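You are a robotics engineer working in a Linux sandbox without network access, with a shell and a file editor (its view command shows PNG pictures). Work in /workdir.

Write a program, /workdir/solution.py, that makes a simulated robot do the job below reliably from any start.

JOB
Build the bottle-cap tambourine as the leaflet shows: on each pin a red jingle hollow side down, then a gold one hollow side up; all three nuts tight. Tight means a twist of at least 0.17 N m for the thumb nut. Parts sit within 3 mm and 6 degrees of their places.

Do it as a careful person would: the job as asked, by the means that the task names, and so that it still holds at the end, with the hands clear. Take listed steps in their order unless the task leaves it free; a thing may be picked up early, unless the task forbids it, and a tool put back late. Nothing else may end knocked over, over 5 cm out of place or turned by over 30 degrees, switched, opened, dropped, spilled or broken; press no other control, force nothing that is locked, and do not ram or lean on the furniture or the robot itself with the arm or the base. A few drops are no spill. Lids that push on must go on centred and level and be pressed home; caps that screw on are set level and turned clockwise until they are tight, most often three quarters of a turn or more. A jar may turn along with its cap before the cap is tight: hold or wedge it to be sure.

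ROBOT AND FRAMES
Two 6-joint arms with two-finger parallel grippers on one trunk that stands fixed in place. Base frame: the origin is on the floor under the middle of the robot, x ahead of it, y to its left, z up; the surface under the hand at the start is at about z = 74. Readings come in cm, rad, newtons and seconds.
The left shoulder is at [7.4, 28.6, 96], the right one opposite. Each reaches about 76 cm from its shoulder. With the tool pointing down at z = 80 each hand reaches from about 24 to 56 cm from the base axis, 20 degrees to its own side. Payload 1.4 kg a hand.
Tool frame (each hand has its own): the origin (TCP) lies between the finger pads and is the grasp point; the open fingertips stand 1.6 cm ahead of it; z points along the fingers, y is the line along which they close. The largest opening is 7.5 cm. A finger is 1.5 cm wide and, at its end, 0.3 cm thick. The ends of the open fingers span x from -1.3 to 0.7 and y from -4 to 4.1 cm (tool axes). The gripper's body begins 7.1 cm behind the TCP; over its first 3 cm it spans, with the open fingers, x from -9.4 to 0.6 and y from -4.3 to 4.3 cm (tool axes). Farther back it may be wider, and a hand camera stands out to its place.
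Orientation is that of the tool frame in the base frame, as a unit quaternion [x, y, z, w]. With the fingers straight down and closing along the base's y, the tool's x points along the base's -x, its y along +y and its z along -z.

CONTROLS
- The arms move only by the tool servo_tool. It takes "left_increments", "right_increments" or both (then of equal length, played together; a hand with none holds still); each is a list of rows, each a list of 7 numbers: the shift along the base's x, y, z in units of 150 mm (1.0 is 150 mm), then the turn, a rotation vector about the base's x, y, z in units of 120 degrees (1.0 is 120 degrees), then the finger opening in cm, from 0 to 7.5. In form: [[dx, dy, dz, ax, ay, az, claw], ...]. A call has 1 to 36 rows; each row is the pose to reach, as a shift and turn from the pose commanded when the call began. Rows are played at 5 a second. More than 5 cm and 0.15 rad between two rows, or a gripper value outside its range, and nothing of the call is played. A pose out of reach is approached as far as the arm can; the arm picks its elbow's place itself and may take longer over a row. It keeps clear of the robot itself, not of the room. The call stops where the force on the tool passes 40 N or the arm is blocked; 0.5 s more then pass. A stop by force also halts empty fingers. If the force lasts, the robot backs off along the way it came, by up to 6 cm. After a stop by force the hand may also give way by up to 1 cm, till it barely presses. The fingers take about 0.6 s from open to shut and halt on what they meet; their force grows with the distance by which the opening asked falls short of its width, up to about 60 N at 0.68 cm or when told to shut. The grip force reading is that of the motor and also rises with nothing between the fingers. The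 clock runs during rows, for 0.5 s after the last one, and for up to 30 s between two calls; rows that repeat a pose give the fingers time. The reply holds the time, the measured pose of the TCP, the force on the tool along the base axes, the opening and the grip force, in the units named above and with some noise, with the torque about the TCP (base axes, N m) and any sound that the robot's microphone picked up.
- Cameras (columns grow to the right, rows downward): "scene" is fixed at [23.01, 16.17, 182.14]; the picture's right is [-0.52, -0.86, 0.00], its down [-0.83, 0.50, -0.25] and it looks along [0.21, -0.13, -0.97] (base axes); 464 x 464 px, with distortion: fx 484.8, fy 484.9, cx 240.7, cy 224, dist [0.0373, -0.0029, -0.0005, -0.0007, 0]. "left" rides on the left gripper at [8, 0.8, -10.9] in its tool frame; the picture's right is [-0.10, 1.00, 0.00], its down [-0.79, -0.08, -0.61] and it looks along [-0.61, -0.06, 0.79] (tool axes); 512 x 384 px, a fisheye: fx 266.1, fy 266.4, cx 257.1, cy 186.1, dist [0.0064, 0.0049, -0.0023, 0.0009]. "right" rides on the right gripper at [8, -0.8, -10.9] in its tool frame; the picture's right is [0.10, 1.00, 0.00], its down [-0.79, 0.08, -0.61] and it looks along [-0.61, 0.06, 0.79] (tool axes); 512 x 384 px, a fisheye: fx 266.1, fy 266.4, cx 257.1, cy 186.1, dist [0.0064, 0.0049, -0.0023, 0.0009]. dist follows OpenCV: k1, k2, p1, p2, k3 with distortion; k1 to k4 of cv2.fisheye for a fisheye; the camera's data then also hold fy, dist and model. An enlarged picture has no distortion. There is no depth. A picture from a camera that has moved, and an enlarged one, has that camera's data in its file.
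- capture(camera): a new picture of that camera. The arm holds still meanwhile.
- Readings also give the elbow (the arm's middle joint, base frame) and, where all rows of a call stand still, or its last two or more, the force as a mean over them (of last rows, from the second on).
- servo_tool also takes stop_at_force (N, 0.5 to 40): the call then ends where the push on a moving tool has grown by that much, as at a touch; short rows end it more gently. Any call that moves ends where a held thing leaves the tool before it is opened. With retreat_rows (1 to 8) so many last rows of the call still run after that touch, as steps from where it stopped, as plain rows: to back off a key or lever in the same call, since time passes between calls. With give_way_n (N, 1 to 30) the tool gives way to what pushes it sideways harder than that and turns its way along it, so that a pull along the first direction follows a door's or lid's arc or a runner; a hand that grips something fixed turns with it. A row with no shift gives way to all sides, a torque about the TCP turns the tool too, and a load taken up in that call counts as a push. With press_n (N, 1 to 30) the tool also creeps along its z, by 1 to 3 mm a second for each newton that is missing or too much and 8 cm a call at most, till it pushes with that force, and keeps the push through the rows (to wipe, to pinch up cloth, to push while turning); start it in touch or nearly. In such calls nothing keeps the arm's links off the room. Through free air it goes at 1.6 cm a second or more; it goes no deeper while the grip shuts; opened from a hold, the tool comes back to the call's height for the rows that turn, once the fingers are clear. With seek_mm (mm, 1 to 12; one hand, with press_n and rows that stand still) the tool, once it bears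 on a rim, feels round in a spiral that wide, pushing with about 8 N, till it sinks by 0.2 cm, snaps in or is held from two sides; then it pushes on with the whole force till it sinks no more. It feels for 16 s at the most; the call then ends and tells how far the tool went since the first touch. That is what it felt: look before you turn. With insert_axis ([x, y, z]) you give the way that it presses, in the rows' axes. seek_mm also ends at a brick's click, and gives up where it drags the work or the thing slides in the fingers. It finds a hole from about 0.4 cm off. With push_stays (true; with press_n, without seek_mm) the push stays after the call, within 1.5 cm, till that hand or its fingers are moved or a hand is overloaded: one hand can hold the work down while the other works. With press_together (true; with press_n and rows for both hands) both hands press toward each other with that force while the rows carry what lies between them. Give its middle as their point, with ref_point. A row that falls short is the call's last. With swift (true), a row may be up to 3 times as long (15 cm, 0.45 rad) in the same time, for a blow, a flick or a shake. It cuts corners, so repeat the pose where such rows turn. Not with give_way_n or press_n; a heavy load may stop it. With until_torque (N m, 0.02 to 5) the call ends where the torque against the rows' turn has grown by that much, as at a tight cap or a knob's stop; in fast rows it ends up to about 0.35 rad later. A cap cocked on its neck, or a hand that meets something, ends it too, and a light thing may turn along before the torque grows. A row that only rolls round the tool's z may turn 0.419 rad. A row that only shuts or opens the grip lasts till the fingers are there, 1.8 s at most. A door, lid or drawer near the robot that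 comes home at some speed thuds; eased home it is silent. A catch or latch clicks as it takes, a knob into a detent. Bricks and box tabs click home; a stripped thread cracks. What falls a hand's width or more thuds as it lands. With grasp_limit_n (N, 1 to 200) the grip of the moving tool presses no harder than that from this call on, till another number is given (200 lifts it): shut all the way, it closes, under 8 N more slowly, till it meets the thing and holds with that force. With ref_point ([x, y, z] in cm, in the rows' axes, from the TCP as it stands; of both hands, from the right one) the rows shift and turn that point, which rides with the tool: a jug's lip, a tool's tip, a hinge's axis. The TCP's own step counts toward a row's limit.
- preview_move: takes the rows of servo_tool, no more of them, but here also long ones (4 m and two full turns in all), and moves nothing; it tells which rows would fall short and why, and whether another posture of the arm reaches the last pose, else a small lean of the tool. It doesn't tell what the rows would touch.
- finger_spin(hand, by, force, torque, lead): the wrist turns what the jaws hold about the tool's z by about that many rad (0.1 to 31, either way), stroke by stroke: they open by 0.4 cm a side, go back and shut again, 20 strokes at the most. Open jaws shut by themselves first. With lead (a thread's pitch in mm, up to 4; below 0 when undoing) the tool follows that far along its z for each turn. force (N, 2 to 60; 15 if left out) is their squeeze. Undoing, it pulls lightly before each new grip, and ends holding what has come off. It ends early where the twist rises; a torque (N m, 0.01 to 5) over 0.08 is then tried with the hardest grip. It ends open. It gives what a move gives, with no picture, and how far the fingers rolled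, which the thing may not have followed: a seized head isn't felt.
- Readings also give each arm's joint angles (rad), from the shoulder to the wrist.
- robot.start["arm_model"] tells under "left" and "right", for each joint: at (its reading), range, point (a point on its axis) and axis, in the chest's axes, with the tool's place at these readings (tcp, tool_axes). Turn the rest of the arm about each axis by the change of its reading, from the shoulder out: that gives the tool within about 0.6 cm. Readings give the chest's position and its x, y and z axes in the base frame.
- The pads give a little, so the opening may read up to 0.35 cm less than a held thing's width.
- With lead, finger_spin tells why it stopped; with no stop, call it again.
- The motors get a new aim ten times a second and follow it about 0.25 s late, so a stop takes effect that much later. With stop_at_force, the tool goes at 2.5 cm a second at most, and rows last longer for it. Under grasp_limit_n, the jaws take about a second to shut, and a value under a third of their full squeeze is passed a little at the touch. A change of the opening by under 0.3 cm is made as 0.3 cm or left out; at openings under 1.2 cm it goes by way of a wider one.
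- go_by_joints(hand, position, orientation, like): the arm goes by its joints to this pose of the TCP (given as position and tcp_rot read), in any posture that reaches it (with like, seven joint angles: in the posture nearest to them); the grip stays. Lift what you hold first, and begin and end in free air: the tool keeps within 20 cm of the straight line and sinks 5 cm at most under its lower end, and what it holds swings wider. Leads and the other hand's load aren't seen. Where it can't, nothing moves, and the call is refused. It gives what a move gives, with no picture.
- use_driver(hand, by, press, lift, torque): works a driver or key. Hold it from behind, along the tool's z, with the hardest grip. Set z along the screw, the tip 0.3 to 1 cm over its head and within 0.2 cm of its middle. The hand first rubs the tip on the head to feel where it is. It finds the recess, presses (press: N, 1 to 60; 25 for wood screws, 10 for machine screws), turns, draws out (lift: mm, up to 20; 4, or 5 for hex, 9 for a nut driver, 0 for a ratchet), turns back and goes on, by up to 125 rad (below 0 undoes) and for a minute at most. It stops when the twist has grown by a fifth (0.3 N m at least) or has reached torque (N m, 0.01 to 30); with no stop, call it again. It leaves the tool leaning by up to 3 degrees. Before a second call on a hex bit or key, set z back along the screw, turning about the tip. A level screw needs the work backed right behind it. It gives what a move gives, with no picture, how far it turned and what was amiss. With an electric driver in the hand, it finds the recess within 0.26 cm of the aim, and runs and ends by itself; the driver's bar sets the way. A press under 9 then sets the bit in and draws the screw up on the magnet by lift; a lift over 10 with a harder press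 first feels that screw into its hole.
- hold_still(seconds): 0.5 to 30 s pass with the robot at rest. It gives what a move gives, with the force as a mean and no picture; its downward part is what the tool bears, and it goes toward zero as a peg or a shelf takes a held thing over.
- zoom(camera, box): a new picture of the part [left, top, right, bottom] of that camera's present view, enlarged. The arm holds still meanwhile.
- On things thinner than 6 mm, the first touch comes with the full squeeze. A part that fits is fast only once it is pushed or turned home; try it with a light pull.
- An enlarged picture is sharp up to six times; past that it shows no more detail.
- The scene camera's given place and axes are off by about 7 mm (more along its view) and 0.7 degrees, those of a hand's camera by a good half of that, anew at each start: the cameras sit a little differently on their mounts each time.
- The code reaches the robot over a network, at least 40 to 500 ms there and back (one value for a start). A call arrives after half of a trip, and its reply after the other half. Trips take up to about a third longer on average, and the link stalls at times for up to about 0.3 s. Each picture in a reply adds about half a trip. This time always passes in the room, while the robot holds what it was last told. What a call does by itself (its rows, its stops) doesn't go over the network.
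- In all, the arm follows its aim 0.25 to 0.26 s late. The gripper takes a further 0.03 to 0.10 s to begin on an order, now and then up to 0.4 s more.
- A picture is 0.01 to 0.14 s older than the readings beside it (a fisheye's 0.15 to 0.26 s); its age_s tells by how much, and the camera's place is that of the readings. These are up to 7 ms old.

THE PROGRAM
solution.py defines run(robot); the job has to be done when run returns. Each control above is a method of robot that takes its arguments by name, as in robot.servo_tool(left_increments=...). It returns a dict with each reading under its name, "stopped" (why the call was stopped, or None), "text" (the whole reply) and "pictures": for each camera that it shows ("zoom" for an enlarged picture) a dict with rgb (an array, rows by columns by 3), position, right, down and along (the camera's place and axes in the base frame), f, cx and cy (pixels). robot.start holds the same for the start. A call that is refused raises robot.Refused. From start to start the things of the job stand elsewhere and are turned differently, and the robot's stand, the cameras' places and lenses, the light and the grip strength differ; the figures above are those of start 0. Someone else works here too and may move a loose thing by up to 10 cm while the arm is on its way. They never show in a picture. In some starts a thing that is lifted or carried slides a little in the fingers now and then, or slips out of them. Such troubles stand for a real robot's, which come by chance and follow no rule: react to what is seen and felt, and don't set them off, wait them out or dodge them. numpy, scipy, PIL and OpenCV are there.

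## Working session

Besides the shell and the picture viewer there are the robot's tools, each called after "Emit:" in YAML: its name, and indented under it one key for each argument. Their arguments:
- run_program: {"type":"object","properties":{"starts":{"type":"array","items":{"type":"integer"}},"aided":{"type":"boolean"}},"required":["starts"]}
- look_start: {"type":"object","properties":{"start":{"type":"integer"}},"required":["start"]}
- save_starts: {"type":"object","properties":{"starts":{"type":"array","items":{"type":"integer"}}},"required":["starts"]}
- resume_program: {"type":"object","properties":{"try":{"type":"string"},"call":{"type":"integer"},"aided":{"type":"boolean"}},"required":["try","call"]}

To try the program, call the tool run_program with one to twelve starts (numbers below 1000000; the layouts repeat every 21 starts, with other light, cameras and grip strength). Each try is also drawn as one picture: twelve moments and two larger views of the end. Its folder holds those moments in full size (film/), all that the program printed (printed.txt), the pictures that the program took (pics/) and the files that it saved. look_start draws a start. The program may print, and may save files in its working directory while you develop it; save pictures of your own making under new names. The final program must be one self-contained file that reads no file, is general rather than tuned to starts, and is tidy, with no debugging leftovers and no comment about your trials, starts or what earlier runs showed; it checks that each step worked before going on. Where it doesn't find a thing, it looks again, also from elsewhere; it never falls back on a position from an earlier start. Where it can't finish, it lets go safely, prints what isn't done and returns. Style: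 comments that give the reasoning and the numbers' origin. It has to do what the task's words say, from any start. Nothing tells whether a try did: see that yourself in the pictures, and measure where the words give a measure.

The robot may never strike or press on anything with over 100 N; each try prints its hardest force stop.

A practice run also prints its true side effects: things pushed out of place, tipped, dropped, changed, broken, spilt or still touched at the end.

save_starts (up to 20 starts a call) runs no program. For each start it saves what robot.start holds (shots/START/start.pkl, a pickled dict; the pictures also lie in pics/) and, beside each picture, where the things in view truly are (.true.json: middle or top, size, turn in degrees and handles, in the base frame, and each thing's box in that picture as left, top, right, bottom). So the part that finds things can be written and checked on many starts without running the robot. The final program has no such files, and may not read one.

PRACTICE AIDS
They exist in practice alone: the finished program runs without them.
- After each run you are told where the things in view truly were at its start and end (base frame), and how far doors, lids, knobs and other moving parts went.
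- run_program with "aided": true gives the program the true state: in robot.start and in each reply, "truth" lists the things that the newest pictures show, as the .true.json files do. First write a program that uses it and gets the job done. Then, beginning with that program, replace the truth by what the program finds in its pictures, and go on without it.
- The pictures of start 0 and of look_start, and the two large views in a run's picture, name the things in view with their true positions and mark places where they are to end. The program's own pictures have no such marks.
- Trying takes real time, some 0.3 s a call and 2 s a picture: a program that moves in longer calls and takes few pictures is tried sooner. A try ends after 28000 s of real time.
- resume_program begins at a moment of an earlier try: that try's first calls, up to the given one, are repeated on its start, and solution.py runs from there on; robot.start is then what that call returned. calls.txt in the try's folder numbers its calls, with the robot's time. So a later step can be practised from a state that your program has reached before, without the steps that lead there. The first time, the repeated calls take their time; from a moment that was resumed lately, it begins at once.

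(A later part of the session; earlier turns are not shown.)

```bash
cd /workdir && cat src/20_vision.py
```

```text
# ---------------------------------------------------------------- pictures

def ramp(x, low, high):
    return np.clip((x - low) / (high - low), 0, 1)


def sample(image, uv):
    """Values at pixel positions (any shape, last axis u, v); NaN outside the picture."""
    uv = np.asarray(uv, np.float32)
    flat = np.atleast_3d(uv) if uv.ndim == 3 else uv.reshape(1, -1, 2)
    values = cv2.remap(image, flat[..., 0], flat[..., 1], cv2.INTER_LINEAR,
                       borderMode=cv2.BORDER_CONSTANT, borderValue=(np.nan,) * 4)
    return values.reshape(uv.shape[:-1] + image.shape[2:])


class View:
    """A hand camera's picture, with the joint angles it was taken at."""

    def __init__(self, arm, picture):
        self.arm, self.q, self.rgb = arm, arm.q.copy(), picture["rgb"]
        self.focal = np.array([picture["f"], picture.get("fy", picture["f"])])
        self.middle = np.array([picture["cx"], picture["cy"]])
        self.fisheye = np.array(picture["dist"][:4]) if picture.get("model") == "fisheye" else None
        self.layers = {}

    @property
    def pose(self):
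        return self.arm.pose_at(self.q) @ self.arm.mount

    def bend(self, angle):
        return angle * (1 + np.polyval(np.r_[self.fisheye[::-1], 0], angle * angle))

    def pixels(self, points):
        """Pixels of points given in the camera's frame."""
        xy, z = points[..., :2], points[..., 2:]
        if self.fisheye is None:
            return xy / np.maximum(z, 1e-3) * self.focal + self.middle
        r = np.linalg.norm(xy, axis=-1, keepdims=True) + 1e-9
        return xy / r * self.bend(np.minimum(np.arctan2(r, z), 1.6)) * self.focal + self.middle

    def project(self, points):
        return self.pixels(apply(inverse(self.pose), points))

    def rays(self, uv):
        """Directions, in the camera's frame, of pixels."""
        xy = (np.asarray(uv, float) - self.middle) / self.focal
        r = np.linalg.norm(xy, axis=-1, keepdims=True) + 1e-9
        if self.fisheye is None:
            angle = np.arctan(r)
        else:
            angles = np.linspace(0, 1.6, 200)
            angle = np.interp(r, self.bend(angles), angles)
        return np.concatenate([xy / r * np.sin(angle), np.cos(angle)], -1)

    def on_level(self, uv, z):
        """Where pixels lie on the level plane at height z."""
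        T = self.pose
        rays = self.rays(uv) @ T[:3, :3].T
        return T[:3, 3] + rays * (z - T[2, 3]) / np.minimum(rays[..., 2:], -0.05)

    def layer(self, name):
        """Colour layers; the table is (1, 1, 1), which takes out the camera's cast and gain."""
        if name not in self.layers:
            self.layers[name] = LAYERS[name](self.layer, self).astype(np.float32)
        return self.layers[name]


# warm is (R - B) / sum and rosy (R - G) / sum. Pale wood lies near (0.12, 0.05), brass and gold at
# (0.33, 0.10), the beads at (0.20, 0.13), the red jingles at (0.45, 0.45) and teal at (-0.2, -0.2).
LAYERS = {
    "colour": lambda get, view: view.rgb / view.arm.grey,
    "light": lambda get, view: get("colour").mean(2),
    "bright": lambda get, view: 1.5 * np.log(get("light") + 0.05),
    "contrast": lambda get, view: get("colour") @ np.array([[1, 0.7, 0.12], [0, -0.7, 0.12], [-1, 0, 0.12]]),
    "warm": lambda get, view: get("colour") @ [1, 0, -1] / (3 * get("light") + 0.15),
    "rosy": lambda get, view: get("colour") @ [1, -1, 0] / (3 * get("light") + 0.15),
    "hue": lambda get, view: get("rosy") / np.maximum(get("warm"), 0.03),
    "plain": lambda get, view: ramp(np.hypot(get("warm"), get("rosy")), 0.08, 0.025),
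    "table": lambda get, view: ramp(np.hypot(get("warm"), get("rosy")), 0.045, 0.025) * ramp(get("light"), 0.3, 0.4),
    "wood": lambda get, view: ramp(get("warm"), 0.02, 0.08) * ramp(get("rosy"), 0.2, 0.14),
    "teal": lambda get, view: ramp(get("rosy"), -0.04, -0.12) * ramp(get("warm") - get("rosy"), -0.14, -0.08),
    "not teal": lambda get, view: 1 - get("teal"),
    "red": lambda get, view: ramp(get("rosy"), 0.12, 0.25) * ramp(get("hue"), 0.7, 0.85),
    "gold": lambda get, view: ramp(get("warm") - 1.2 * get("rosy"), 0.07, 0.16),
    "brown": lambda get, view: ramp(get("rosy"), 0.025, 0.08) * ramp(get("hue"), 0.42, 0.56) * ramp(get("rosy"), 0.3, 0.22),
}


def table_grey(views):
    """The commonest near-grey colour where the views look at the middle of the work area."""
    x, y = np.meshgrid(np.arange(38, 62.0), np.arange(-40, 40.0))
    points = np.stack([x, y, np.full_like(x, TABLE)], -1)
    rgb = np.vstack([sample(v.rgb.astype(np.float32), v.project(points)).reshape(-1, 3) for v in views])
    rgb = rgb[np.nan_to_num(rgb.mean(1)) > 80]
    tint = rgb @ np.array([[1, 1], [0, -1], [-1, 0]]) / rgb.sum(1, keepdims=True)
    counts = np.histogram2d(*tint.T, bins=41, range=[[-0.082, 0.082]] * 2)[0]
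    peak = np.unravel_index(ndimage.gaussian_filter(counts, 1).argmax(), counts.shape)
    return np.median(rgb[np.abs(tint - (np.array(peak) - 20) * 0.004).max(1) < 0.012], axis=0)


# ---------------------------------------------------------------- shapes
# A shape maps the camera's place, in the thing's own frame, to sets of edge points:
# (points, tangents, outward directions, the layer that falls off going outward).

def circle(radius, z, count):
    angles = (np.arange(count) + 0.5) * 2 * np.pi / count
    out = np.c_[np.cos(angles), np.sin(angles), np.zeros(count)]
    return out * radius + z * UP, np.cross(UP, out), out


def ring_edges(eye, colour):
    """Outline of a hoop whose top is at z = 0, and the brink above each side that the camera sees."""
    edges = []
    for radius, sign in ((HOOP_OUTER, 1), (HOOP_INNER, -1)):
        top, along, out = circle(radius, 0, 140)
        facing = sign * ((eye - top) * out).sum(1) / np.linalg.norm(eye - top, axis=1)
        edges.append((top - np.outer(facing > 0, UP * HOOP_THICK), along, sign * out, colour))
        edges.append((top[facing > 0.2], along[facing > 0.2], sign * out[facing > 0.2], "bright"))
    return edges


def rod_edges(eye, feet, radius, low, high, colour):
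    """Both flanks of upright rods."""
    axis = np.array([foot + z * UP for foot in feet for z in np.arange(low, high, 0.15)]).reshape(-1, 3)
    toward = (eye - axis) * [1, 1, 0]
    level = np.maximum(np.linalg.norm(toward, axis=1, keepdims=True), radius * 1.01)
    toward, sine = toward / level, radius / level
    flanks = [sine * toward + s * np.sqrt(1 - sine ** 2) * np.cross(UP, toward) for s in (1, -1)]
    return [(axis + radius * out, np.tile(UP, (len(axis), 1)), out, colour) for out in flanks]


def turned_edges(eye, profile, colour, at=np.zeros(3), count=72):
    """Outline of a convex body of revolution: in each direction, the circle that stands out farthest."""
    eye = eye - at
    sight = -eye / np.linalg.norm(eye)
    across = np.cross(sight, [0.01, 0.02, 1])
    across /= np.linalg.norm(across)
    ways = circle(1, 0, count)[2][:, :2] @ np.array([across, np.cross(sight, across)])
    rims = np.vstack([circle(r, z, 180)[0] for r, z in profile])
    best = rims[(((rims - eye) / ((rims - eye) @ sight)[:, None]) @ ways.T).argmax(0)]
    return [(best + at, np.cross(sight, ways), ways, colour)]


def hole_edges(radius, z, colour=None, at=np.zeros(3), count=24):
    """A deep hole is dark; through one in thin metal, something other than its colour shows."""
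    rim, along, out = circle(radius, z, count)
    return [(rim + at, along, -out, colour or "bright")]


def post_at(k):
    return POST_RING * heading(k * np.pi / 4)


def bolt_end_edges(eye):
    """The end of a bolt, its tip at z = 0, against the teal hoop."""
    (points, along, out, layer), = turned_edges(eye, [(0.19, 0), (0.29, -0.1)], "not teal", count=32)
    upper = out[:, 2] > 0
    return [(points[upper], along[upper], out[upper], layer)] + rod_edges(eye, [np.zeros(3)], 0.29, -1.1, -0.1, layer)


def teal_edges(eye, holes=True):
    return ring_edges(eye, "teal") + [edge for k in range(8 * holes) for edge in hole_edges(0.375, 0, "any", post_at(k), 16)]


# ---------------------------------------------------------------- fitting shapes to pictures

def seek_edges(view, uv, normals, reach, layer, fine):
    """Along each normal, the offset (px) at which the layer falls off, and its weight.

    A fine search takes the steepest change of colour there, which blur and shading don't shift.
    """
    step = max(0.5, reach / 16)
    blur = max(1.6, reach / 12 / step)
    skip = int(round(1.5 * blur)) + 1
    s = np.arange(-int(reach / step) - skip - 1, int(reach / step) + skip + 2) * step
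    lines = uv[:, None] + s[:, None] * normals[:, None]
    beside = normals[:, None, ::-1] * [1.2, -1.2]
    colour, value = (sum(sample(view.layer(name), lines + k * beside) for k in (-1, 0, 1)) / 3
                     for name in ("contrast", "light" if layer == "any" else layer))
    slope = np.linalg.norm(ndimage.gaussian_filter1d(colour if fine else 0.2 * value[..., None], blur, axis=1, order=1), axis=2) * blur
    fall = np.full_like(value, 0.5) if layer == "any" else np.roll(value, skip, 1) - np.roll(value, -skip, 1)
    peak = (slope >= np.roll(slope, 1, 1)) & (slope >= np.roll(slope, -1, 1)) & (np.abs(s) <= reach)
    quality = np.nan_to_num(ramp(slope, 0.002, 0.012) * ramp(fall, 0.1, 0.5)) * peak
    score = quality * np.nan_to_num(np.sqrt(slope) * np.minimum(fall, 1)) * np.exp(-(s / reach) ** 2)
    rows, best = np.arange(len(uv)), np.clip(score.argmax(1), 1, len(s) - 2)
    a, b, c = (np.nan_to_num(slope[rows, best + k]) for k in (-1, 0, 1))
    offset = s[best] + 0.5 * step * np.clip((a - c) / np.minimum(a - 2 * b + c, -1e-9), -1, 1)
    return offset, quality[rows, best]


class Fit:
    """A shape's pose in a camera's frame, drawn onto the edges of the picture.

    slack is how far (cm, rad; the thing's own axes) the first guess may be off, and reach how far (cm)
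    edges are sought at first. The search narrows from there to about two pixels.
    """

    def __init__(self, view, shape, guess, slack, reach, rough=0.0):
        self.view, M, moved = view, guess, np.zeros(6)
        scale = view.focal[0] / np.linalg.norm(guess[:3, 3])
        finest = max(2.0, rough * scale)
        reaches = [max(reach * scale, finest)] * 2
        while reaches[-1] > finest:
            reaches.append(max(reaches[-1] * 0.65, finest))
        prior = np.diag(1 / np.array(slack, float) ** 2)
        for reach in reaches + [finest]:
            A, offset, quality, uv = self.measure(shape, M, reach, reach <= max(5, 1.6 * finest))
            noise, x = max(reach / 3, 0.8), np.zeros(6)
            for share in (1.2, 0.9, 0.7, 0.55, 0.5, 0.5):
                w = quality * np.clip(1 - ((offset - A @ x) / (share * reach)) ** 2, 0, 1) ** 2
                self.certainty = A.T @ (A * w[:, None]) / noise ** 2
                x = np.linalg.solve(self.certainty + prior, A.T @ (w * offset) / noise ** 2 - prior @ moved)
            M, moved = M @ pose(turn(x[3:]), x[:3]), moved + x
        self.local, self.found = M, uv[w > 0.3]
        self.share = len(self.found) / max(len(uv), 30)     # of the edge points that lie in the picture

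    def measure(self, shape, M, reach, fine):
        view, rows = self.view, []
        for points, along, out, layer in shape(inverse(M)[:3, 3]):
            if not len(points) or (layer in ("bright", "any") and not fine):
                continue
            C = apply(M, points)
            uv = view.pixels(C)
            J = np.stack([(view.pixels(C + e * 1e-3) - uv) * 1e3 for e in M[:3, :3].T], -1)
            normals = np.einsum("nij,nj->ni", J, along)[:, ::-1] * [1, -1]
            normals /= np.linalg.norm(normals, axis=1, keepdims=True) + 1e-9
            normals *= np.sign(np.einsum("nij,nj,ni->n", J, out, normals))[:, None]
            slopes = np.einsum("ni,nij->nj", normals, J)
            offset, quality = seek_edges(view, uv, normals, reach, layer, fine)
            inside = np.all((uv > 4) & (uv < np.array(view.rgb.shape[1::-1]) - 5), axis=1)
            rows.append([part[inside] for part in (np.c_[slopes, np.cross(points, slopes)], offset, quality,
                                                   uv + normals * offset[:, None])])
        return [np.concatenate(part) for part in zip(*rows)]

    @property
    def pose(self):
        return self.view.pose @ self.local


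def fit_at(view, shape, T, slack, reach, rough=0.0):
    """Fit from a guess given in the base frame."""
    return Fit(view, shape, inverse(view.pose) @ T, slack, reach, rough)


# ---------------------------------------------------------------- finding things

GRID = 0.5      # cm a cell in maps of the table
GRID_X, GRID_Y = np.meshgrid(np.arange(10, 95, GRID), np.arange(-80, 80, GRID), indexing="ij")


def from_above(view, layer, z):
    """A layer laid out on the plane at height z; NaN where the picture doesn't show it."""
    return sample(view.layer(layer), view.project(np.stack([GRID_X, GRID_Y, np.full_like(GRID_X, z)], -1)))


def spot_ring(view, colour, z):
    """Best place for a hoop of this colour, and the share of a perfect match that it has."""
    r = np.hypot(*np.meshgrid(*[np.arange(-12, 12.1, GRID)] * 2))
    band = (r > HOOP_INNER) & (r < HOOP_OUTER)
    rims = ((r > HOOP_INNER - 2.5) & (r < HOOP_INNER - 0.5), (r > HOOP_OUTER + 0.5) & (r < HOOP_OUTER + 2))
    layout = np.nan_to_num(from_above(view, colour, z))
    on, inside, outside = (cv2.filter2D(layout, -1, (m / m.sum()).astype(np.float32)) for m in (band, *rims))
    score = on - np.maximum(inside, outside)
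    best = np.unravel_index(score.argmax(), score.shape)
    return np.array([GRID_X[best], GRID_Y[best], z]), score[best]


def spot_yaw(fits):
    """The turn of the bare hoop: pins are brass, bolts are colourless where wood lies behind them."""
    angles = np.radians(np.arange(360))
    brass, steel = np.zeros(360), np.zeros(360)
    for fit in fits:
        M = fit.local @ flat_pose([0, 0, 0], -yaw_of(fit.pose))

        def along(layer, low, high):
            rods = [[POST_RING * heading(a) + z * UP for z in np.linspace(low, high, 7)] for a in angles]
            values = np.nan_to_num(sample(fit.view.layer(layer), fit.view.pixels(apply(M, rods)))).mean(1)
            return np.maximum(values - np.maximum(np.roll(values, 4), np.roll(values, -4)), 0)

        brass += along("gold", 0.3, 2.4)
        steel += along("plain", 0.2, 1.0)
    pin = ndimage.gaussian_filter1d(brass - steel, 1, mode="wrap")
    score = sum(np.roll(pin, -45 * k) for k in PINS) - sum(np.roll(pin, -45 * k) for k in BOLTS)
    return angles[score.argmax()]


def spot_holes(view, M):
    """The turn (mod 45 degrees) of the teal hoop's eight holes: there the colour differs from that nearby."""
    points = circle(POST_RING, 0, 720)[0]
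    colour = sample(view.layer("contrast"), view.pixels(apply(M, points)))
    odd = np.linalg.norm(colour - ndimage.median_filter(np.nan_to_num(colour), (41, 1), mode="wrap"), axis=1)
    odd = ndimage.uniform_filter1d(np.minimum(np.nan_to_num(odd), 0.06), 9, mode="wrap")      # a hole spans 5 degrees
    return np.radians((odd.reshape(8, 90).sum(0).argmax() + 0.5) / 2)


def scan_turn(view, M, rods, span):
    """The turn of a hoop (pose M in the camera's frame) at which most of its rods have an edge on both flanks.

    Bare steel mirrors what is around it, so only the edges' direction and spacing are used, not their sign.
    Returns the turn and how far it stands out from the best one elsewhere.
    """
    colour = view.layer("contrast")
    across, down = (ndimage.gaussian_filter(colour, (1.1, 1.1, 0), order=order) for order in ((0, 1, 0), (1, 0, 0)))
    turns = np.arange(-span, span, 0.002)
    score = np.zeros(len(turns))
    eye = inverse(M)[:3, 3]
    for k, radius, low, high in rods:
        feet = POST_RING * np.array([heading(k * np.pi / 4 + a) for a in turns])
        aside = np.cross(UP, eye - feet)
        aside *= radius / np.linalg.norm(aside, axis=1, keepdims=True)
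        heights = np.arange(low, high, 0.08)[:, None] * UP
        sides = [view.pixels(apply(M, (feet + s * aside)[:, None] + heights)) for s in (1, -1)]
        normal = sides[0] - sides[1]
        normal /= np.linalg.norm(normal, axis=2, keepdims=True)
        strengths = []
        for uv in sides:
            du, dv = (np.nan_to_num(sample(slope, uv)) for slope in (across, down))
            crossing, along = du * normal[..., :1] + dv * normal[..., 1:], du * normal[..., 1:] - dv * normal[..., :1]
            crossing, along = (np.linalg.norm(ndimage.uniform_filter1d(g, 5, axis=1), axis=2) for g in (crossing, along))
            strength = np.maximum(crossing - 1.5 * along, 0)
            strengths.append(strength / (strength + 0.012))
        shown = np.linalg.norm(np.diff(sides[0], axis=1), axis=2).mean() / 20       # long in the picture counts more
        score += shown * (strengths[0] * strengths[1]).sum(1)
    best = score.argmax()
    return turns[best], score[best] - np.max(score[np.abs(turns - turns[best]) > 0.02], initial=0)


class Kind:
    """A small part: the circles (radius, height) of its outline and of its hole, and the height at which it waits."""

    def __init__(self, name, colour, profile, hole, rest):
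        self.name, self.colour, self.profile, self.hole, self.rest = name, colour, profile, hole, rest
        self.radius, self.high = np.max(profile, axis=0)
        self.jingle = rest > TABLE
        self.rough = 0.17 if self.jingle else 0.07      # teeth and corners stand out of the outline

    def edges(self, eye):
        edges = turned_edges(eye, self.profile, self.colour) + hole_edges(*self.hole, self.colour if self.jingle else None)
        return edges if self.jingle else edges + rod_edges(eye, [np.zeros(3)], self.radius, 0.15, self.high, self.colour)


RED = Kind("red jingle", "red", [(1.57, 0), (1.41, 0.46), (1.275, 0.61)], (0.316, 0.59), 76.2)
GOLD = Kind("gold jingle", "gold", [(1.275, 0), (1.41, 0.15), (1.57, 0.61)], (0.316, 0.03), 76.7)
BEAD = Kind("bead", "brown", [(1.0, 0), (1.0, 2.2)], (0.36, 2.2), TABLE)
NUT = Kind("nut", "gold", [(1.236, 0), (1.236, 0.9)], (0.325, 0.9), TABLE)


def spot_parts(view, kind, z):
    """Patches of a kind's colour and size, if it lay at height z: (place, share of wood around it)."""
    mask = (ndimage.gaussian_filter(view.layer(kind.colour), 0.6) > 0.5).astype(np.uint8)
    labels, _ = ndimage.label(ndimage.binary_fill_holes(mask) if view.fisheye is None else mask)
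    eye, found = view.pose[:3, 3], []
    for label, box in enumerate(ndimage.find_objects(labels), 1):
        if min(box[0].start, box[1].start) < 2 or box[0].stop > mask.shape[0] - 2 or box[1].stop > mask.shape[1] - 2:
            continue
        uv = np.argwhere(labels[box] == label)[:, ::-1] + [box[1].start, box[0].start]
        if len(uv) < 12:
            continue
        place = view.on_level(uv.mean(0), z + kind.high / 2) - UP * kind.high / 2
        outline = view.project(place + turned_edges(eye - place, kind.profile, kind.colour, count=24)[0][0])
        model = cv2.convexHull(outline.astype(np.float32))
        area, middle = cv2.contourArea(model), outline.mean(0)
        within = np.mean([cv2.pointPolygonTest(model, (float(u), float(v)), True) > -1.5 for u, v in uv[::len(uv) // 40 + 1]])
        if not (0.5 < len(uv) / max(area, 1) < 1.6 and within > 0.75):
            continue
        around = middle + (outline - middle) * (1.3 + 2 / np.sqrt(area / np.pi))
        found.append((place, *(np.nan_to_num(sample(view.layer(n), around)).mean() for n in ("plain", "table"))))
    return found
```

```bash
cd /workdir && cat src/35_calibration.py src/38_room.py src/40_job.py
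```

```text
# ---------------------------------------------------------------- calibration

TIP_X, TIP_Z, TIP_SPAN = 0.61, 1.27, 7.83     # the open fingertips' ends as the camera sees them (tool frame)


def find_fingertips(views):
    """The point between the open fingertips in the camera's frame, from equal zooms of different backgrounds."""
    view, given = views[0], views[0].arm.given_mount
    bright = np.max([v.layer("light") for v in views], axis=0)      # only the fingers stay dark in all
    rays = []
    for side in (1, -1):
        x, y = np.meshgrid(np.arange(-2.5, 2, 0.01), np.arange(-1.6, 1.6, 0.01), indexing="ij")
        patch = apply(inverse(given), np.stack([x + TIP_X, y + side * TIP_SPAN / 2, np.full_like(x, TIP_Z)], -1))
        light = np.nan_to_num(sample(bright, view.pixels(patch)), nan=1)
        level = (np.percentile(light, 4) + np.percentile(light[x > 0], 40)) / 2
        labels = ndimage.label(light < level)[0]
        finger = labels == np.bincount(labels[:60][labels[:60] > 0], minlength=2).argmax()
        end = finger & (x > x[finger].max() - 0.15)
        rays.append(patch[end].mean(0) / np.linalg.norm(patch[end].mean(0)))
    across = TIP_SPAN * given[1, :3]
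    lengths = np.linalg.lstsq(np.c_[rays[0], -rays[1]], across, rcond=None)[0]
    return (rays[0] * lengths[0] + rays[1] * lengths[1]) / 2


def calibrate(arms, sightings):
    """Find each arm's joint errors and camera tilt such that all sightings of each hoop agree and lie level.

    sightings maps the height of a hoop's top to its fits. Returns each fit's misfit in standard deviations.
    """
    spread = np.r_[[0.03] * 6, [0.008] * 4, [0.003] * 3]     # rad: offsets of a few degrees, sag, camera tilt
    usual = np.r_[[0] * 6, 0.012, 0, 0.01, 0.01, [0] * 3]     # the weight bends the arm down
    fits = [(z, fit) for z, group in sightings.items() for fit in group]
    roots = []
    for _, fit in fits:
        eye = inverse(fit.local)[:3, 3]
        doubt = np.linalg.inv(fit.certainty + np.eye(6)) * 4 + np.diag(np.r_[[0.06] * 3, [0.002] * 3] ** 2)    # backlash
        doubt[:3, :3] += np.outer(eye, eye) * (eye @ eye) * (0.06 / fit.view.focal[0]) ** 2     # range, from the size
        roots.append(np.linalg.cholesky(np.linalg.inv(doubt)).T)
    levels = [z for z, group in sightings.items() if group]

    def misfits(x):
        for arm, own in zip(arms, x[:26].reshape(2, 13) * spread + usual):
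            R = turn(own[10:]) @ arm.given_mount[:3, :3]
            arm.errors, arm.mount = own[:10], pose(R, [TIP_X, 0, TIP_Z] - R @ arm.fingertips)
        centres = dict(zip(levels, x[26:].reshape(-1, 2)))
        return np.array([root @ gap(inverse(flat_pose([*centres[z], z], yaw_of(fit.pose))) @ fit.pose, np.eye(4))
                         for (z, fit), root in zip(fits, roots)])

    def cost(x):
        m = misfits(x)
        soft = (1 + (m * m).sum(1, keepdims=True) / 25) ** -0.35     # a wrong fit mustn't spoil the rest
        return np.r_[(m * soft).ravel(), x[:26]]

    start = np.r_[np.zeros(26), *[np.median([f.pose[:2, 3] for f in sightings[z]], axis=0) for z in levels]]
    return np.linalg.norm(misfits(least_squares(cost, start, xtol=1e-4, ftol=1e-4).x), axis=1)


# ---------------------------------------------------------------- room for the hand

def hand_points(opening):
    """Points on the hand's outside (tool frame). The fingers are plates that flare away from the camera."""
    points = [[x, y, -7.1] for x in np.linspace(-9.4, 0.6, 8) for y in np.linspace(-4.3, 4.3, 7)]
    points += [[x, y, z] for x, z in ((8, -10.7), (9.6, -12.4)) for y in (-2, 0, 2)]
    for z in np.linspace(FINGERTIP, -5, 10):
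        far, thick = (np.interp(z, [-5, -4, -2.5, 0, FINGERTIP], v) for v in ([-9.4, -7, -4.8, -2.7, -1.3], [2.2, 1.8, 1.3, 0.7, 0.3]))
        for x in np.arange(0.7, far - 0.1, -0.5):
            points += [[x, side * (opening / 2 + y), z] for side in (1, -1) for y in (0, thick / 2, thick)]
    return np.array(points)


def ring_discs(centre, top):
    """Obstacles are upright discs: x, y, radius, height of the top."""
    return [[*(centre + POST_RING * heading(a))[:2], 1.7, top] for a in np.arange(0, 2 * np.pi, 0.15)]


def clearance(points, discs):
    """The least distance of any point from any disc, sideways or upward."""
    discs = np.array(discs)
    sideways = np.linalg.norm(points[:, None, :2] - discs[:, :2], axis=2) - discs[:, 2]
    return np.maximum(sideways, points[:, 2:] - discs[:, 3]).min()

# ---------------------------------------------------------------- the job

CARRY = 83.0            # TCP height at which a held part clears the bolts by a finger's breadth
TEAL_TOP = STAND_TOP + HOOP_THICK
SEAT = {RED: 0.0, GOLD: 0.62, BEAD: 0.0, NUT: 3.1}
CAP = BEAD.high + HOOP_THICK        # the fitted teal hoop's top over the pinned hoop's
LEANS = (0.0, 0.1, 0.2, 0.3, 0.4, 0.5, 0.58, -0.15, -0.3)    # rad; leaning the fingers outward adds up to 14 cm of reach


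def merged(places, within=2.5):
    """Mean places of clusters, the most often seen first."""
    groups = []
    for place in places:
        near = [g for g in groups if apart(np.mean(g, axis=0), place) < within]
        near[0].append(place) if near else groups.append([place])
    return [np.median(g, axis=0) for g in sorted(groups, key=len, reverse=True)]


class Job:
    def __init__(self, robot):
        self.robot = robot
        self.arms = self.left, self.right = Arm(robot, "left"), Arm(robot, "right")
        self.hoop = self.teal = None        # pose of the hoop's top; place of the teal hoop's top
        self.capped = False                 # whether the teal hoop is on
        self.loose = {}                     # kind: places of the parts that still wait
        self.fitted = {kind: [] for kind in (RED, GOLD, BEAD, NUT)}      # kind: posts that have theirs

    # -- looking around

    def outlook(self, arm, radius, inward, lean):
        bearing = -arm.side * inward
        return pose(hand_axes(bearing, lean), np.r_[(arm.base + radius * heading(bearing))[:2], 95])

    def park(self, arm):
        T = self.outlook(arm, 27, -0.45, 0.15)
        if np.abs(gap(T, arm.pose)).max() > 1.5:
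            arm.move(at_height(arm.pose, max(arm.pose[2, 3], 86)), T, pace=4.5)

    def other(self, arm):
        return self.left if arm is self.right else self.right

    def sweep(self, arm):
        """Wide pictures of the arm's half of the table."""
        self.park(self.other(arm))
        views = []
        for outlook in ((29, -0.3, 0.15), (38, -0.2, 0.42), (38, 0.25, 0.42), (27, 0.6, 0.0)):
            arm.arrive(self.outlook(arm, *outlook), pace=4.5)
            views.append(arm.capture())
        return views

    def sight_ring(self, view, colour, z):
        place, match = spot_ring(view, colour, z)
        if match > 0.35:
            fit = fit_at(view, lambda eye: ring_edges(eye, colour), flat_pose(place), [3, 3, 2, 0.08, 0.08, 1e-3], 1.5)
            return fit if fit.share > 0.55 else None

    def circle_hoop(self, arm, place):
        """Zooms of the hoop from above, from both sides and from low down."""
        views = []
        for choices in ([(0, lean, 31) for lean in (0.05, 0.15, 0.25, 0.35, 0.45)],
                        [(roll, lean, 28) for roll in (0.9, 0.7, 0.5, 0.3) for lean in (0.35, 0.5, 0.62)],
                        [(0, 0.65, 27)],
                        [(roll, lean, 28) for roll in (-0.9, -0.7, -0.5, -0.3) for lean in (0.35, 0.5, 0.62)]):
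            for roll, lean, distance in choices:
                R = hand_axes(arm.bearing(place) - arm.side * roll, lean)
                sight = R @ [-np.sin(0.33), 0, np.cos(0.33)]      # the middle of what the fingers leave in view
                T = pose(R, place - distance * sight - R @ arm.mount[:3, 3])
                if arm.reaches(T, bent=0.65):
                    arm.arrive(T, pace=4.5)
                    views.append(arm.zoom([256, 130], 130))
                    break
        return views

    def survey(self):
        """Find everything, and calibrate the arms on the two hoops."""
        self.views, rings = [], {HOOP_TOP: [], TEAL_TOP: []}
        for arm in self.arms:
            views = self.sweep(arm)
            arm.grey = table_grey(views)
            for colour, z in (("wood", HOOP_TOP), ("teal", TEAL_TOP)):
                rings[z] += filter(None, (self.sight_ring(view, colour, z) for view in views))
            if not rings[HOOP_TOP]:
                raise Trouble("the pinned hoop is not in sight")
            zooms = self.circle_hoop(arm, max(rings[HOOP_TOP], key=lambda fit: fit.share).pose[:3, 3])
            arm.fingertips = find_fingertips(zooms)
            rings[HOOP_TOP] += filter(None, (self.sight_ring(view, "wood", HOOP_TOP) for view in zooms))
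            self.views += views
        log("misfits", calibrate(self.arms, rings).round(1))
        sharp = [fit for fit in rings[HOOP_TOP] if fit.view.fisheye is None]
        self.hoop = flat_pose([*np.median([fit.pose[:2, 3] for fit in sharp], axis=0), HOOP_TOP], spot_yaw(sharp))
        self.teal = np.r_[np.median([fit.pose[:2, 3] for fit in rings[TEAL_TOP]], axis=0), TEAL_TOP]
        for kind in self.fitted:
            self.loose[kind] = merged(place for view in self.views for place in self.waiting(view, kind))
            log(kind.name, np.round(self.loose[kind], 1)[:, :2].tolist())
        self.stand, self.pegs = self.teal, self.loose[RED] + self.loose[GOLD]

    def waiting(self, view, kind):
        """Places of the loose parts of a kind. Jingles wait over the wooden tray, the rest on the bare table."""
        return [place for place, plain, _ in spot_parts(view, kind, kind.rest)
                if (plain < 0.75) == (kind.rest > TABLE) and min(apart(place, arm.base) for arm in self.arms) < 76]

    # -- small parts

    def grip_pose(self, kind, place, yaw, lean):
        """The hand's pose with its pads on a part that stands at place."""
        R = hand_axes(yaw, lean)
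        height, depth = {RED: (0.1, 0.65), GOLD: (0.5, 0.65), BEAD: (1.3, 0.8), NUT: (0.6, 0.4)}[kind]
        return pose(R, place + height * UP - R @ [0, 0, FINGERTIP - depth])

    def find_part(self, arm, kind, place):
        view = arm.zoom_on(place + kind.high * UP, 70)
        places = [p for p, *_ in spot_parts(view, kind, place[2]) if apart(p, place) < 2.6]
        if places:
            place = min(places, key=lambda p: apart(p, place))
            fit = fit_at(view, kind.edges, flat_pose(place), [1, 1, 0.15, 0.01, 0.01, 1e-3], 0.5, kind.rough)
            log("   found", kind.name, fit.pose[:3, 3], "share %.2f" % fit.share)
            if fit.share > 0.4:
                return fit.pose[:3, 3]

    def held_part(self, arm, kind, guess):
        """The part's pose in the tool's frame."""
        view = arm.zoom_on(apply(arm.pose @ guess, kind.high / 2 * UP), 46)
        fit = Fit(view, kind.edges, inverse(arm.mount) @ guess, [0.5, 0.5, 0.3, 0.03, 0.03, 1e-3], 0.5, kind.rough)
        held = arm.mount @ fit.local
        log("   held", gap(held, guess)[:3], np.degrees(gap(held, guess)[3:]), "share %.2f" % fit.share)
        return held

    def pick(self, arm, kind, place, yaw, lean):
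        arm.opening = 2 * kind.radius + 1.4
        hover = raised(self.grip_pose(kind, place, yaw, lean), kind.high + 1.8)
        arm.arrive(at_height(arm.pose, max(CARRY, arm.pose[2, 3])), at_height(hover, CARRY), hover)
        place = self.find_part(arm, kind, place)
        grip = self.grip_pose(kind, place, yaw, lean)
        arm.arrive(raised(grip, kind.high + 1.2), grip, pace=1.5)
        log("   grip off", gap(arm.pose, grip)[:3])
        arm.fingers(0, grasp_limit_n=15)
        log("   width", arm.width, arm.reply[arm.name + "_grip_force"])
        guess = inverse(arm.pose) @ flat_pose(place)
        arm.move(raised(arm.pose, 1.2), pace=0.5)
        arm.move(at_height(arm.pose, CARRY))
        return self.held_part(arm, kind, guess)

    def rods(self):
        """The stretches of the posts that still show: (post, radius, from, to), heights over the hoop."""
        if self.capped:
            return [(k, BOLT_RADIUS, CAP + 0.1, BOLT_HIGH - 0.15) for k in BOLTS if k not in self.fitted[NUT]]
        return ([(k, BOLT_RADIUS, 2.4 if k in self.fitted[BEAD] else 0.2, BOLT_HIGH - 0.15) for k in BOLTS] +
                [(k, PIN_RADIUS, 0.2 + 0.65 * sum(k in self.fitted[j] for j in (RED, GOLD)), PIN_HIGH - 0.15) for k in PINS])

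    def body_edges(self, eye):
        if self.capped:
            return [(points + CAP * UP, *rest) for points, *rest in teal_edges(eye - CAP * UP, holes=False)]
        return ring_edges(eye, "wood")

    def hoop_edges(self, eye):
        return self.body_edges(eye) + [flank for k, *rod in self.rods() for flank in rod_edges(eye, [post_at(k)], *rod, "any")]

    def refit_hoop(self, view, reach=0.7, span=0.12):
        """The hoop's pose as this picture shows it, free of the arm's errors."""
        ring = fit_at(view, self.body_edges, self.hoop, [1, 1, 0.3, 0.005, 0.005, 1e-3], reach)
        if self.capped:
            angle, margin = wrapped(spot_holes(view, ring.local @ flat_pose(CAP * UP)), np.pi / 4), 1
        else:
            angle, margin = scan_turn(view, ring.local, self.rods(), span)
        fit = Fit(view, self.hoop_edges, ring.local @ flat_pose([0, 0, 0], angle * (margin > 0.5)), [0.1, 0.1, 0.1, 0.002, 0.002, 0.005], 0.1)
        log("   hoop", gap(fit.pose, self.hoop)[:3], np.degrees(gap(fit.pose, self.hoop)[3:]), "share %.2f margin %.1f" % (ring.share, margin))
        self.hoop = flat_pose([*fit.pose[:2, 3], HOOP_TOP], yaw_of(fit.pose))
        return fit.pose

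    def tip_of(self, arm, k):
        view = arm.zoom_on(apply(self.hoop, post_at(k) + 2 * UP), 125)
        H = self.refit_hoop(view)
        tip = apply(H, post_at(k) + UP * (PIN_HIGH if k in PINS else BOLT_HIGH))
        if self.capped:     # the teal hoop has play on the bolts
            fit = fit_at(view, bolt_end_edges, flat_pose(tip), [0.2, 0.2, 0.01, 1e-3, 1e-3, 1e-3], 0.25)
            log("   bolt", fit.pose[:3, 3] - tip, "share %.2f" % fit.share)
            tip = fit.pose[:3, 3]
        return tip

    def thread(self, arm, kind, held, k, axes, depth):
        """Bring the held part's hole onto post k, to that depth under its tip."""
        point = apply(held, (kind.hole[1] - 0.03 if kind is RED else 0) * UP)       # where the post enters the hole
        tip = apply(self.hoop, post_at(k) + UP * (PIN_HIGH if k in PINS else BOLT_HIGH))
        above = kind.radius + 0.2 + (0.5 if kind is RED else 0)       # from there the camera sees the tip
        for attempt in range(5):
            entry = pose(axes, tip - axes @ point)
            q = arm.joints_for(entry)
            hover = arm.pose_at(arm.sunk(q, point, tip[2] + above))
            arm.arrive(at_height(hover, max(arm.pose[2, 3], hover[2, 3])), hover)
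            tip = self.tip_of(arm, k)
            for look in range(3):
                t = arm.reply["t"]
                log("   miss", arm.landing(arm.q, [point], [tip]))
                good = arm.aim([point], [tip], 0.05)
                log("   aimed", good, "%.1f s" % (arm.reply["t"] - t), arm.landing(arm.q, [point], [tip]))
                tip = self.tip_of(arm, k)
                if not good or np.linalg.norm(arm.landing(arm.q, [point], [tip])) < 0.09:
                    break
            if not good:
                continue
            log("   final", arm.landing(arm.q, [point], [tip]))
            R = arm.pose_at(arm.sunk(arm.q, point, tip[2]))[:3, :3]
            arm.sink(point, tip[2] - 0.5, pose(R, tip - depth * UP - R @ point))
            log("   down", apply(arm.pose, point) - tip, arm.reply[arm.name + "_force"])
            if apply(arm.pose, point)[2] < tip[2] - 0.4 or kind is NUT:
                return pose(R, tip - R @ point)
            held = self.held_part(arm, kind, held)
            point = apply(held, (kind.hole[1] - 0.03 if kind is RED else 0) * UP)
            tip = self.tip_of(arm, k)
            log("   BLOCKED", apply(arm.pose, point) - tip)
            arm.move(raised(arm.pose, 1.2), pace=0.6, free=False)

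    def obstacles(self, but=None):
        discs = [[*self.stand[:2], 12.5, STAND_TOP]] + ring_discs(self.hoop[:3, 3], HOOP_TOP + CAP * self.capped)
        discs += [] if self.capped else ring_discs(self.teal, TEAL_TOP)
        discs += [[*place[:2], 3.8, TABLE + 1.3] for place in self.pegs]
        for k in range(8):
            x, y, _ = apply(self.hoop, post_at(k))
            discs += [[x, y, 0.3, HOOP_TOP + (PIN_HIGH if k in PINS else BOLT_HIGH)]]
            discs += [[x, y, kind.radius, HOOP_TOP + SEAT[kind] + kind.high] for kind in self.fitted if k in self.fitted[kind]]
        return discs + [[*p[:2], kind.radius, p[2] + kind.high] for kind in self.loose for p in self.loose[kind] if p is not but]

    def stance(self, arm, kind, place, lean, bent):
        """A yaw at which the hand, leaning so, has reach and room to hold a part at place."""
        for roll in (0, 0.5, -0.5, 1, -1, 1.5, -1.5):
            yaw = arm.bearing(place) + roll
            T = self.grip_pose(kind, place, yaw, lean)
            if (arm.reaches(T, at_height(T, CARRY), bent=bent)
                    and clearance(apply(T, hand_points(2 * kind.radius + 1.4)), self.obstacles(place)) > 0.15
                    and (place[0] > 28 or arm.has_room(at_height(T, CARRY), shifted(T, [-0.7, 0, 0])))):
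                return yaw

    def carry_plan(self, arms, kind, place, goal, leans=LEANS):
        """An arm, a lean, and yaws for both ends; the lean has to stay, so that the part stays level."""
        for bent in (0.7, 0.4):
            for lean in leans:
                for arm in arms:
                    last = self.stance(arm, kind, goal, lean, bent)
                    first = None if last is None else self.stance(arm, kind, place, lean, bent)
                    if first is not None:
                        return arm, lean, first, last

    def ferry(self, kind, place, goal):
        arm, lean, first, last = self.carry_plan(self.arms, kind, place, goal)
        log("ferry", kind.name, arm.name, lean)
        self.park(self.other(arm))
        held = self.pick(arm, kind, place, first, lean)
        self.loose[kind] = [p for p in self.loose[kind] if p is not place]
        R = hand_axes(last, lean)
        T = pose(R, goal - R @ held[:3, 3])
        arm.move(at_height(T, CARRY), raised(T, 1.5))
        arm.move(raised(T, -0.1), pace=0.5, free=False)
        arm.fingers(2 * kind.radius + 1.4)
        arm.rise(CARRY)
        self.loose[kind].append(goal)

    def teal_pose(self, view, guess, reach):
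        ring = Fit(view, lambda eye: teal_edges(eye, False), guess, [1, 1, 0.5, 0.03, 0.03, 1e-3], reach)
        angle = wrapped(spot_holes(view, ring.local), np.pi / 4)
        fit = Fit(view, teal_edges, ring.local @ flat_pose([0, 0, 0], angle), [0.1, 0.1, 0.1, 0.01, 0.01, 0.02], 0.15)
        log("   teal", gap(fit.local, guess)[:3], np.degrees(angle), "share %.2f %.2f" % (ring.share, fit.share))
        return fit

    def ring_grips(self, arm, ring):
        """Hand poses in a ring's frame (origin on its top), across its width and midway between two posts."""
        for k in sorted(range(8), key=lambda k: apart(apply(ring, post_at(k + 0.5)), arm.base)):
            for way in (1, -1):
                R = hand_axes((k + 0.5) * np.pi / 4 + way * np.pi / 2)
                # The flared finger meets the inner wall from x = -2 to 0.7; its tip stays just over the underside.
                yield pose(R, post_at(k + 0.5) - R @ [-0.6, 0, FINGERTIP - 0.8])

    def fit_teal(self):
        arm = self.left
        self.park(self.right)
        ring = flat_pose(self.teal)
        T = next(ring @ G for G in self.ring_grips(arm, ring) if arm.reaches(ring @ G, raised(ring @ G, 8), bent=0.6))
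        arm.opening = 5.0
        arm.arrive(at_height(T, 84))
        view = arm.capture()
        ring = self.teal_pose(view, inverse(view.pose) @ ring, 1.0).pose
        ring = flat_pose([*ring[:2, 3], TEAL_TOP], yaw_of(ring))
        G = next(G for G in self.ring_grips(arm, ring) if arm.reaches(ring @ G, raised(ring @ G, 8), bent=0.6) and arm.has_room(ring @ G))
        T = ring @ G
        arm.arrive(at_height(T, 84), raised(T, 2))
        view = arm.capture()
        seen = self.teal_pose(view, inverse(view.pose) @ ring, 0.5).pose
        ring = flat_pose(seen[:3, 3], yaw_of(seen))
        arm.arrive(ring @ G, pace=1.5)
        arm.fingers(0, grasp_limit_n=200)
        log("   width", arm.width, arm.reply[arm.name + "_grip_force"])
        held = inverse(arm.pose) @ ring
        arm.move(raised(arm.pose, 1.5), pace=0.5)
        arm.move(at_height(arm.pose, 85), rest=1)
        was = held
        held = arm.mount @ self.teal_pose(arm.capture(), inverse(arm.mount) @ held, 0.6).local
        log("   held", gap(held, was)[:3], np.degrees(gap(held, was)[3:]))
        turns = [flat_pose([0, 0, 0], k * np.pi / 4) for k in range(8)]
        turns.sort(key=lambda Z: apart((self.hoop @ Z @ inverse(held))[:3, 3], arm.base))
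        Z = next(Z for Z in turns if arm.reaches(*(raised(self.hoop @ Z @ inverse(held), z) for z in (CAP, 9)), bent=0.6))
        held = held @ inverse(Z)
        points = apply(held, [post_at(k) - HOOP_THICK * UP for k in BOLTS])
        H = self.hoop
        for attempt in range(4):
            entry = raised(flat_pose(H[:3, 3], yaw_of(H)) @ inverse(held), BOLT_HIGH + HOOP_THICK)
            hover = arm.pose_at(arm.sunk(arm.joints_for(entry), held[:3, 3], H[2, 3] + BOLT_HIGH + HOOP_THICK + 0.7))
            arm.arrive(at_height(hover, max(arm.pose[2, 3], hover[2, 3])), hover)
            for look in range(4):
                view = arm.capture()
                H = self.refit_hoop(view)
                held = arm.mount @ self.teal_pose(view, inverse(arm.mount) @ held, 0.3).local
                points = apply(held, [post_at(k) - HOOP_THICK * UP for k in BOLTS])
                tips = apply(H, [post_at(k) + BOLT_HIGH * UP for k in BOLTS])
                miss = np.linalg.norm(arm.landing(arm.q, points, tips), axis=1).max()
                log("   miss", arm.landing(arm.q, points, tips).ravel(), "heights", (apply(arm.pose, points) - tips)[:, 2])
                if miss < 0.1 or miss > 0.3 or look == 3 or not arm.aim(points, tips, 0.07):
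                    break
            if miss > 0.1:
                continue
            point, tip = points.mean(0), tips.mean(0)
            entry = arm.pose_at(arm.sunk(arm.q, point, tip[2]))
            arm.sink(point, tip[2] - 0.5, raised(entry, -1.2))
            view = arm.capture()
            seen = self.teal_pose(view, inverse(arm.mount) @ held, 0.6).pose
            log("   down", (apply(arm.pose, points) - tips)[:, 2], (apply(seen, [post_at(k) - HOOP_THICK * UP for k in BOLTS]) - tips)[:, 2], arm.reply[arm.name + "_force"])
            if (apply(seen, [post_at(k) - HOOP_THICK * UP for k in BOLTS]) - tips)[:, 2].max() < -0.3:
                break
            arm.move(raised(arm.pose, 1.5), pace=0.6, free=False)
        arm.move(raised(entry, -2.2), pace=0.4, free=False)
        arm.fingers(5.0)
        arm.move(raised(entry, 2), pace=1.2, rest=1)
        self.capped = True
        self.refit_hoop(arm.capture())
        arm.rise(CARRY + 2)

    def fit_part(self, kind, k):
        place = min(self.loose[kind], key=lambda p: apart(p, self.hoop[:3, 3]))
        post = apply(self.hoop, post_at(k) + (SEAT[kind] + 0.5) * UP)
        arm, lean, first, last = self.carry_plan(self.arms, kind, place, post, LEANS[:1] if kind is NUT else LEANS)
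        self.park(self.other(arm))
        log(kind.name, "to", k, arm.name, "lean", lean, "rolls", first - arm.bearing(place), last - arm.bearing(post), "t", arm.reply["t"])
        held = self.pick(arm, kind, place, first, lean)
        self.loose[kind] = [p for p in self.loose[kind] if p is not place]
        entry = self.thread(arm, kind, held, k, hand_axes(last, lean), 0.6 if kind is NUT else 1.2)
        if kind is NUT:
            self.last = arm, entry, held
            return
        seat = raised(entry, {RED: -1.4, GOLD: -1.7, BEAD: -3.9}[kind])
        arm.move(seat, pace=0.5, free=False)
        log("   seat", gap(arm.pose, seat)[:3], arm.reply[arm.name + "_force"])
        arm.fingers(2 * kind.radius + 1.4)
        arm.move(raised(entry, 1.5), pace=1.2, rest=1)
        self.fitted[kind].append(k)
        H = self.refit_hoop(arm.zoom_on(apply(self.hoop, post_at(k) + 2 * UP), 125))
        P = H @ flat_pose(post_at(k) + (0.62 if kind is GOLD else 0) * UP)
        f = fit_at(arm.zoom_on(apply(P, kind.high / 2 * UP), 46), kind.edges, P, [0.5, 0.5, 0.5, 0.01, 0.01, 1e-3], 0.5, kind.rough)
        log("   SEATED", gap(f.pose, P)[:3], np.degrees(gap(f.pose, P)[3:]), "%.2f" % f.share)
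        arm.rise(CARRY)

    def steps(self):
        if self.hoop is None:
            self.survey()
            checkpoint(self)
        for arm, kind, posts in ((self.right, RED, PINS), (self.right, GOLD, PINS), (self.left, BEAD, BOLTS)):
            for k in posts:
                if k not in self.fitted[kind]:
                    self.fit_part(arm, kind, k)
                    checkpoint(self)


def log(*words):
    print(*words)


def checkpoint(job):
    pass
```

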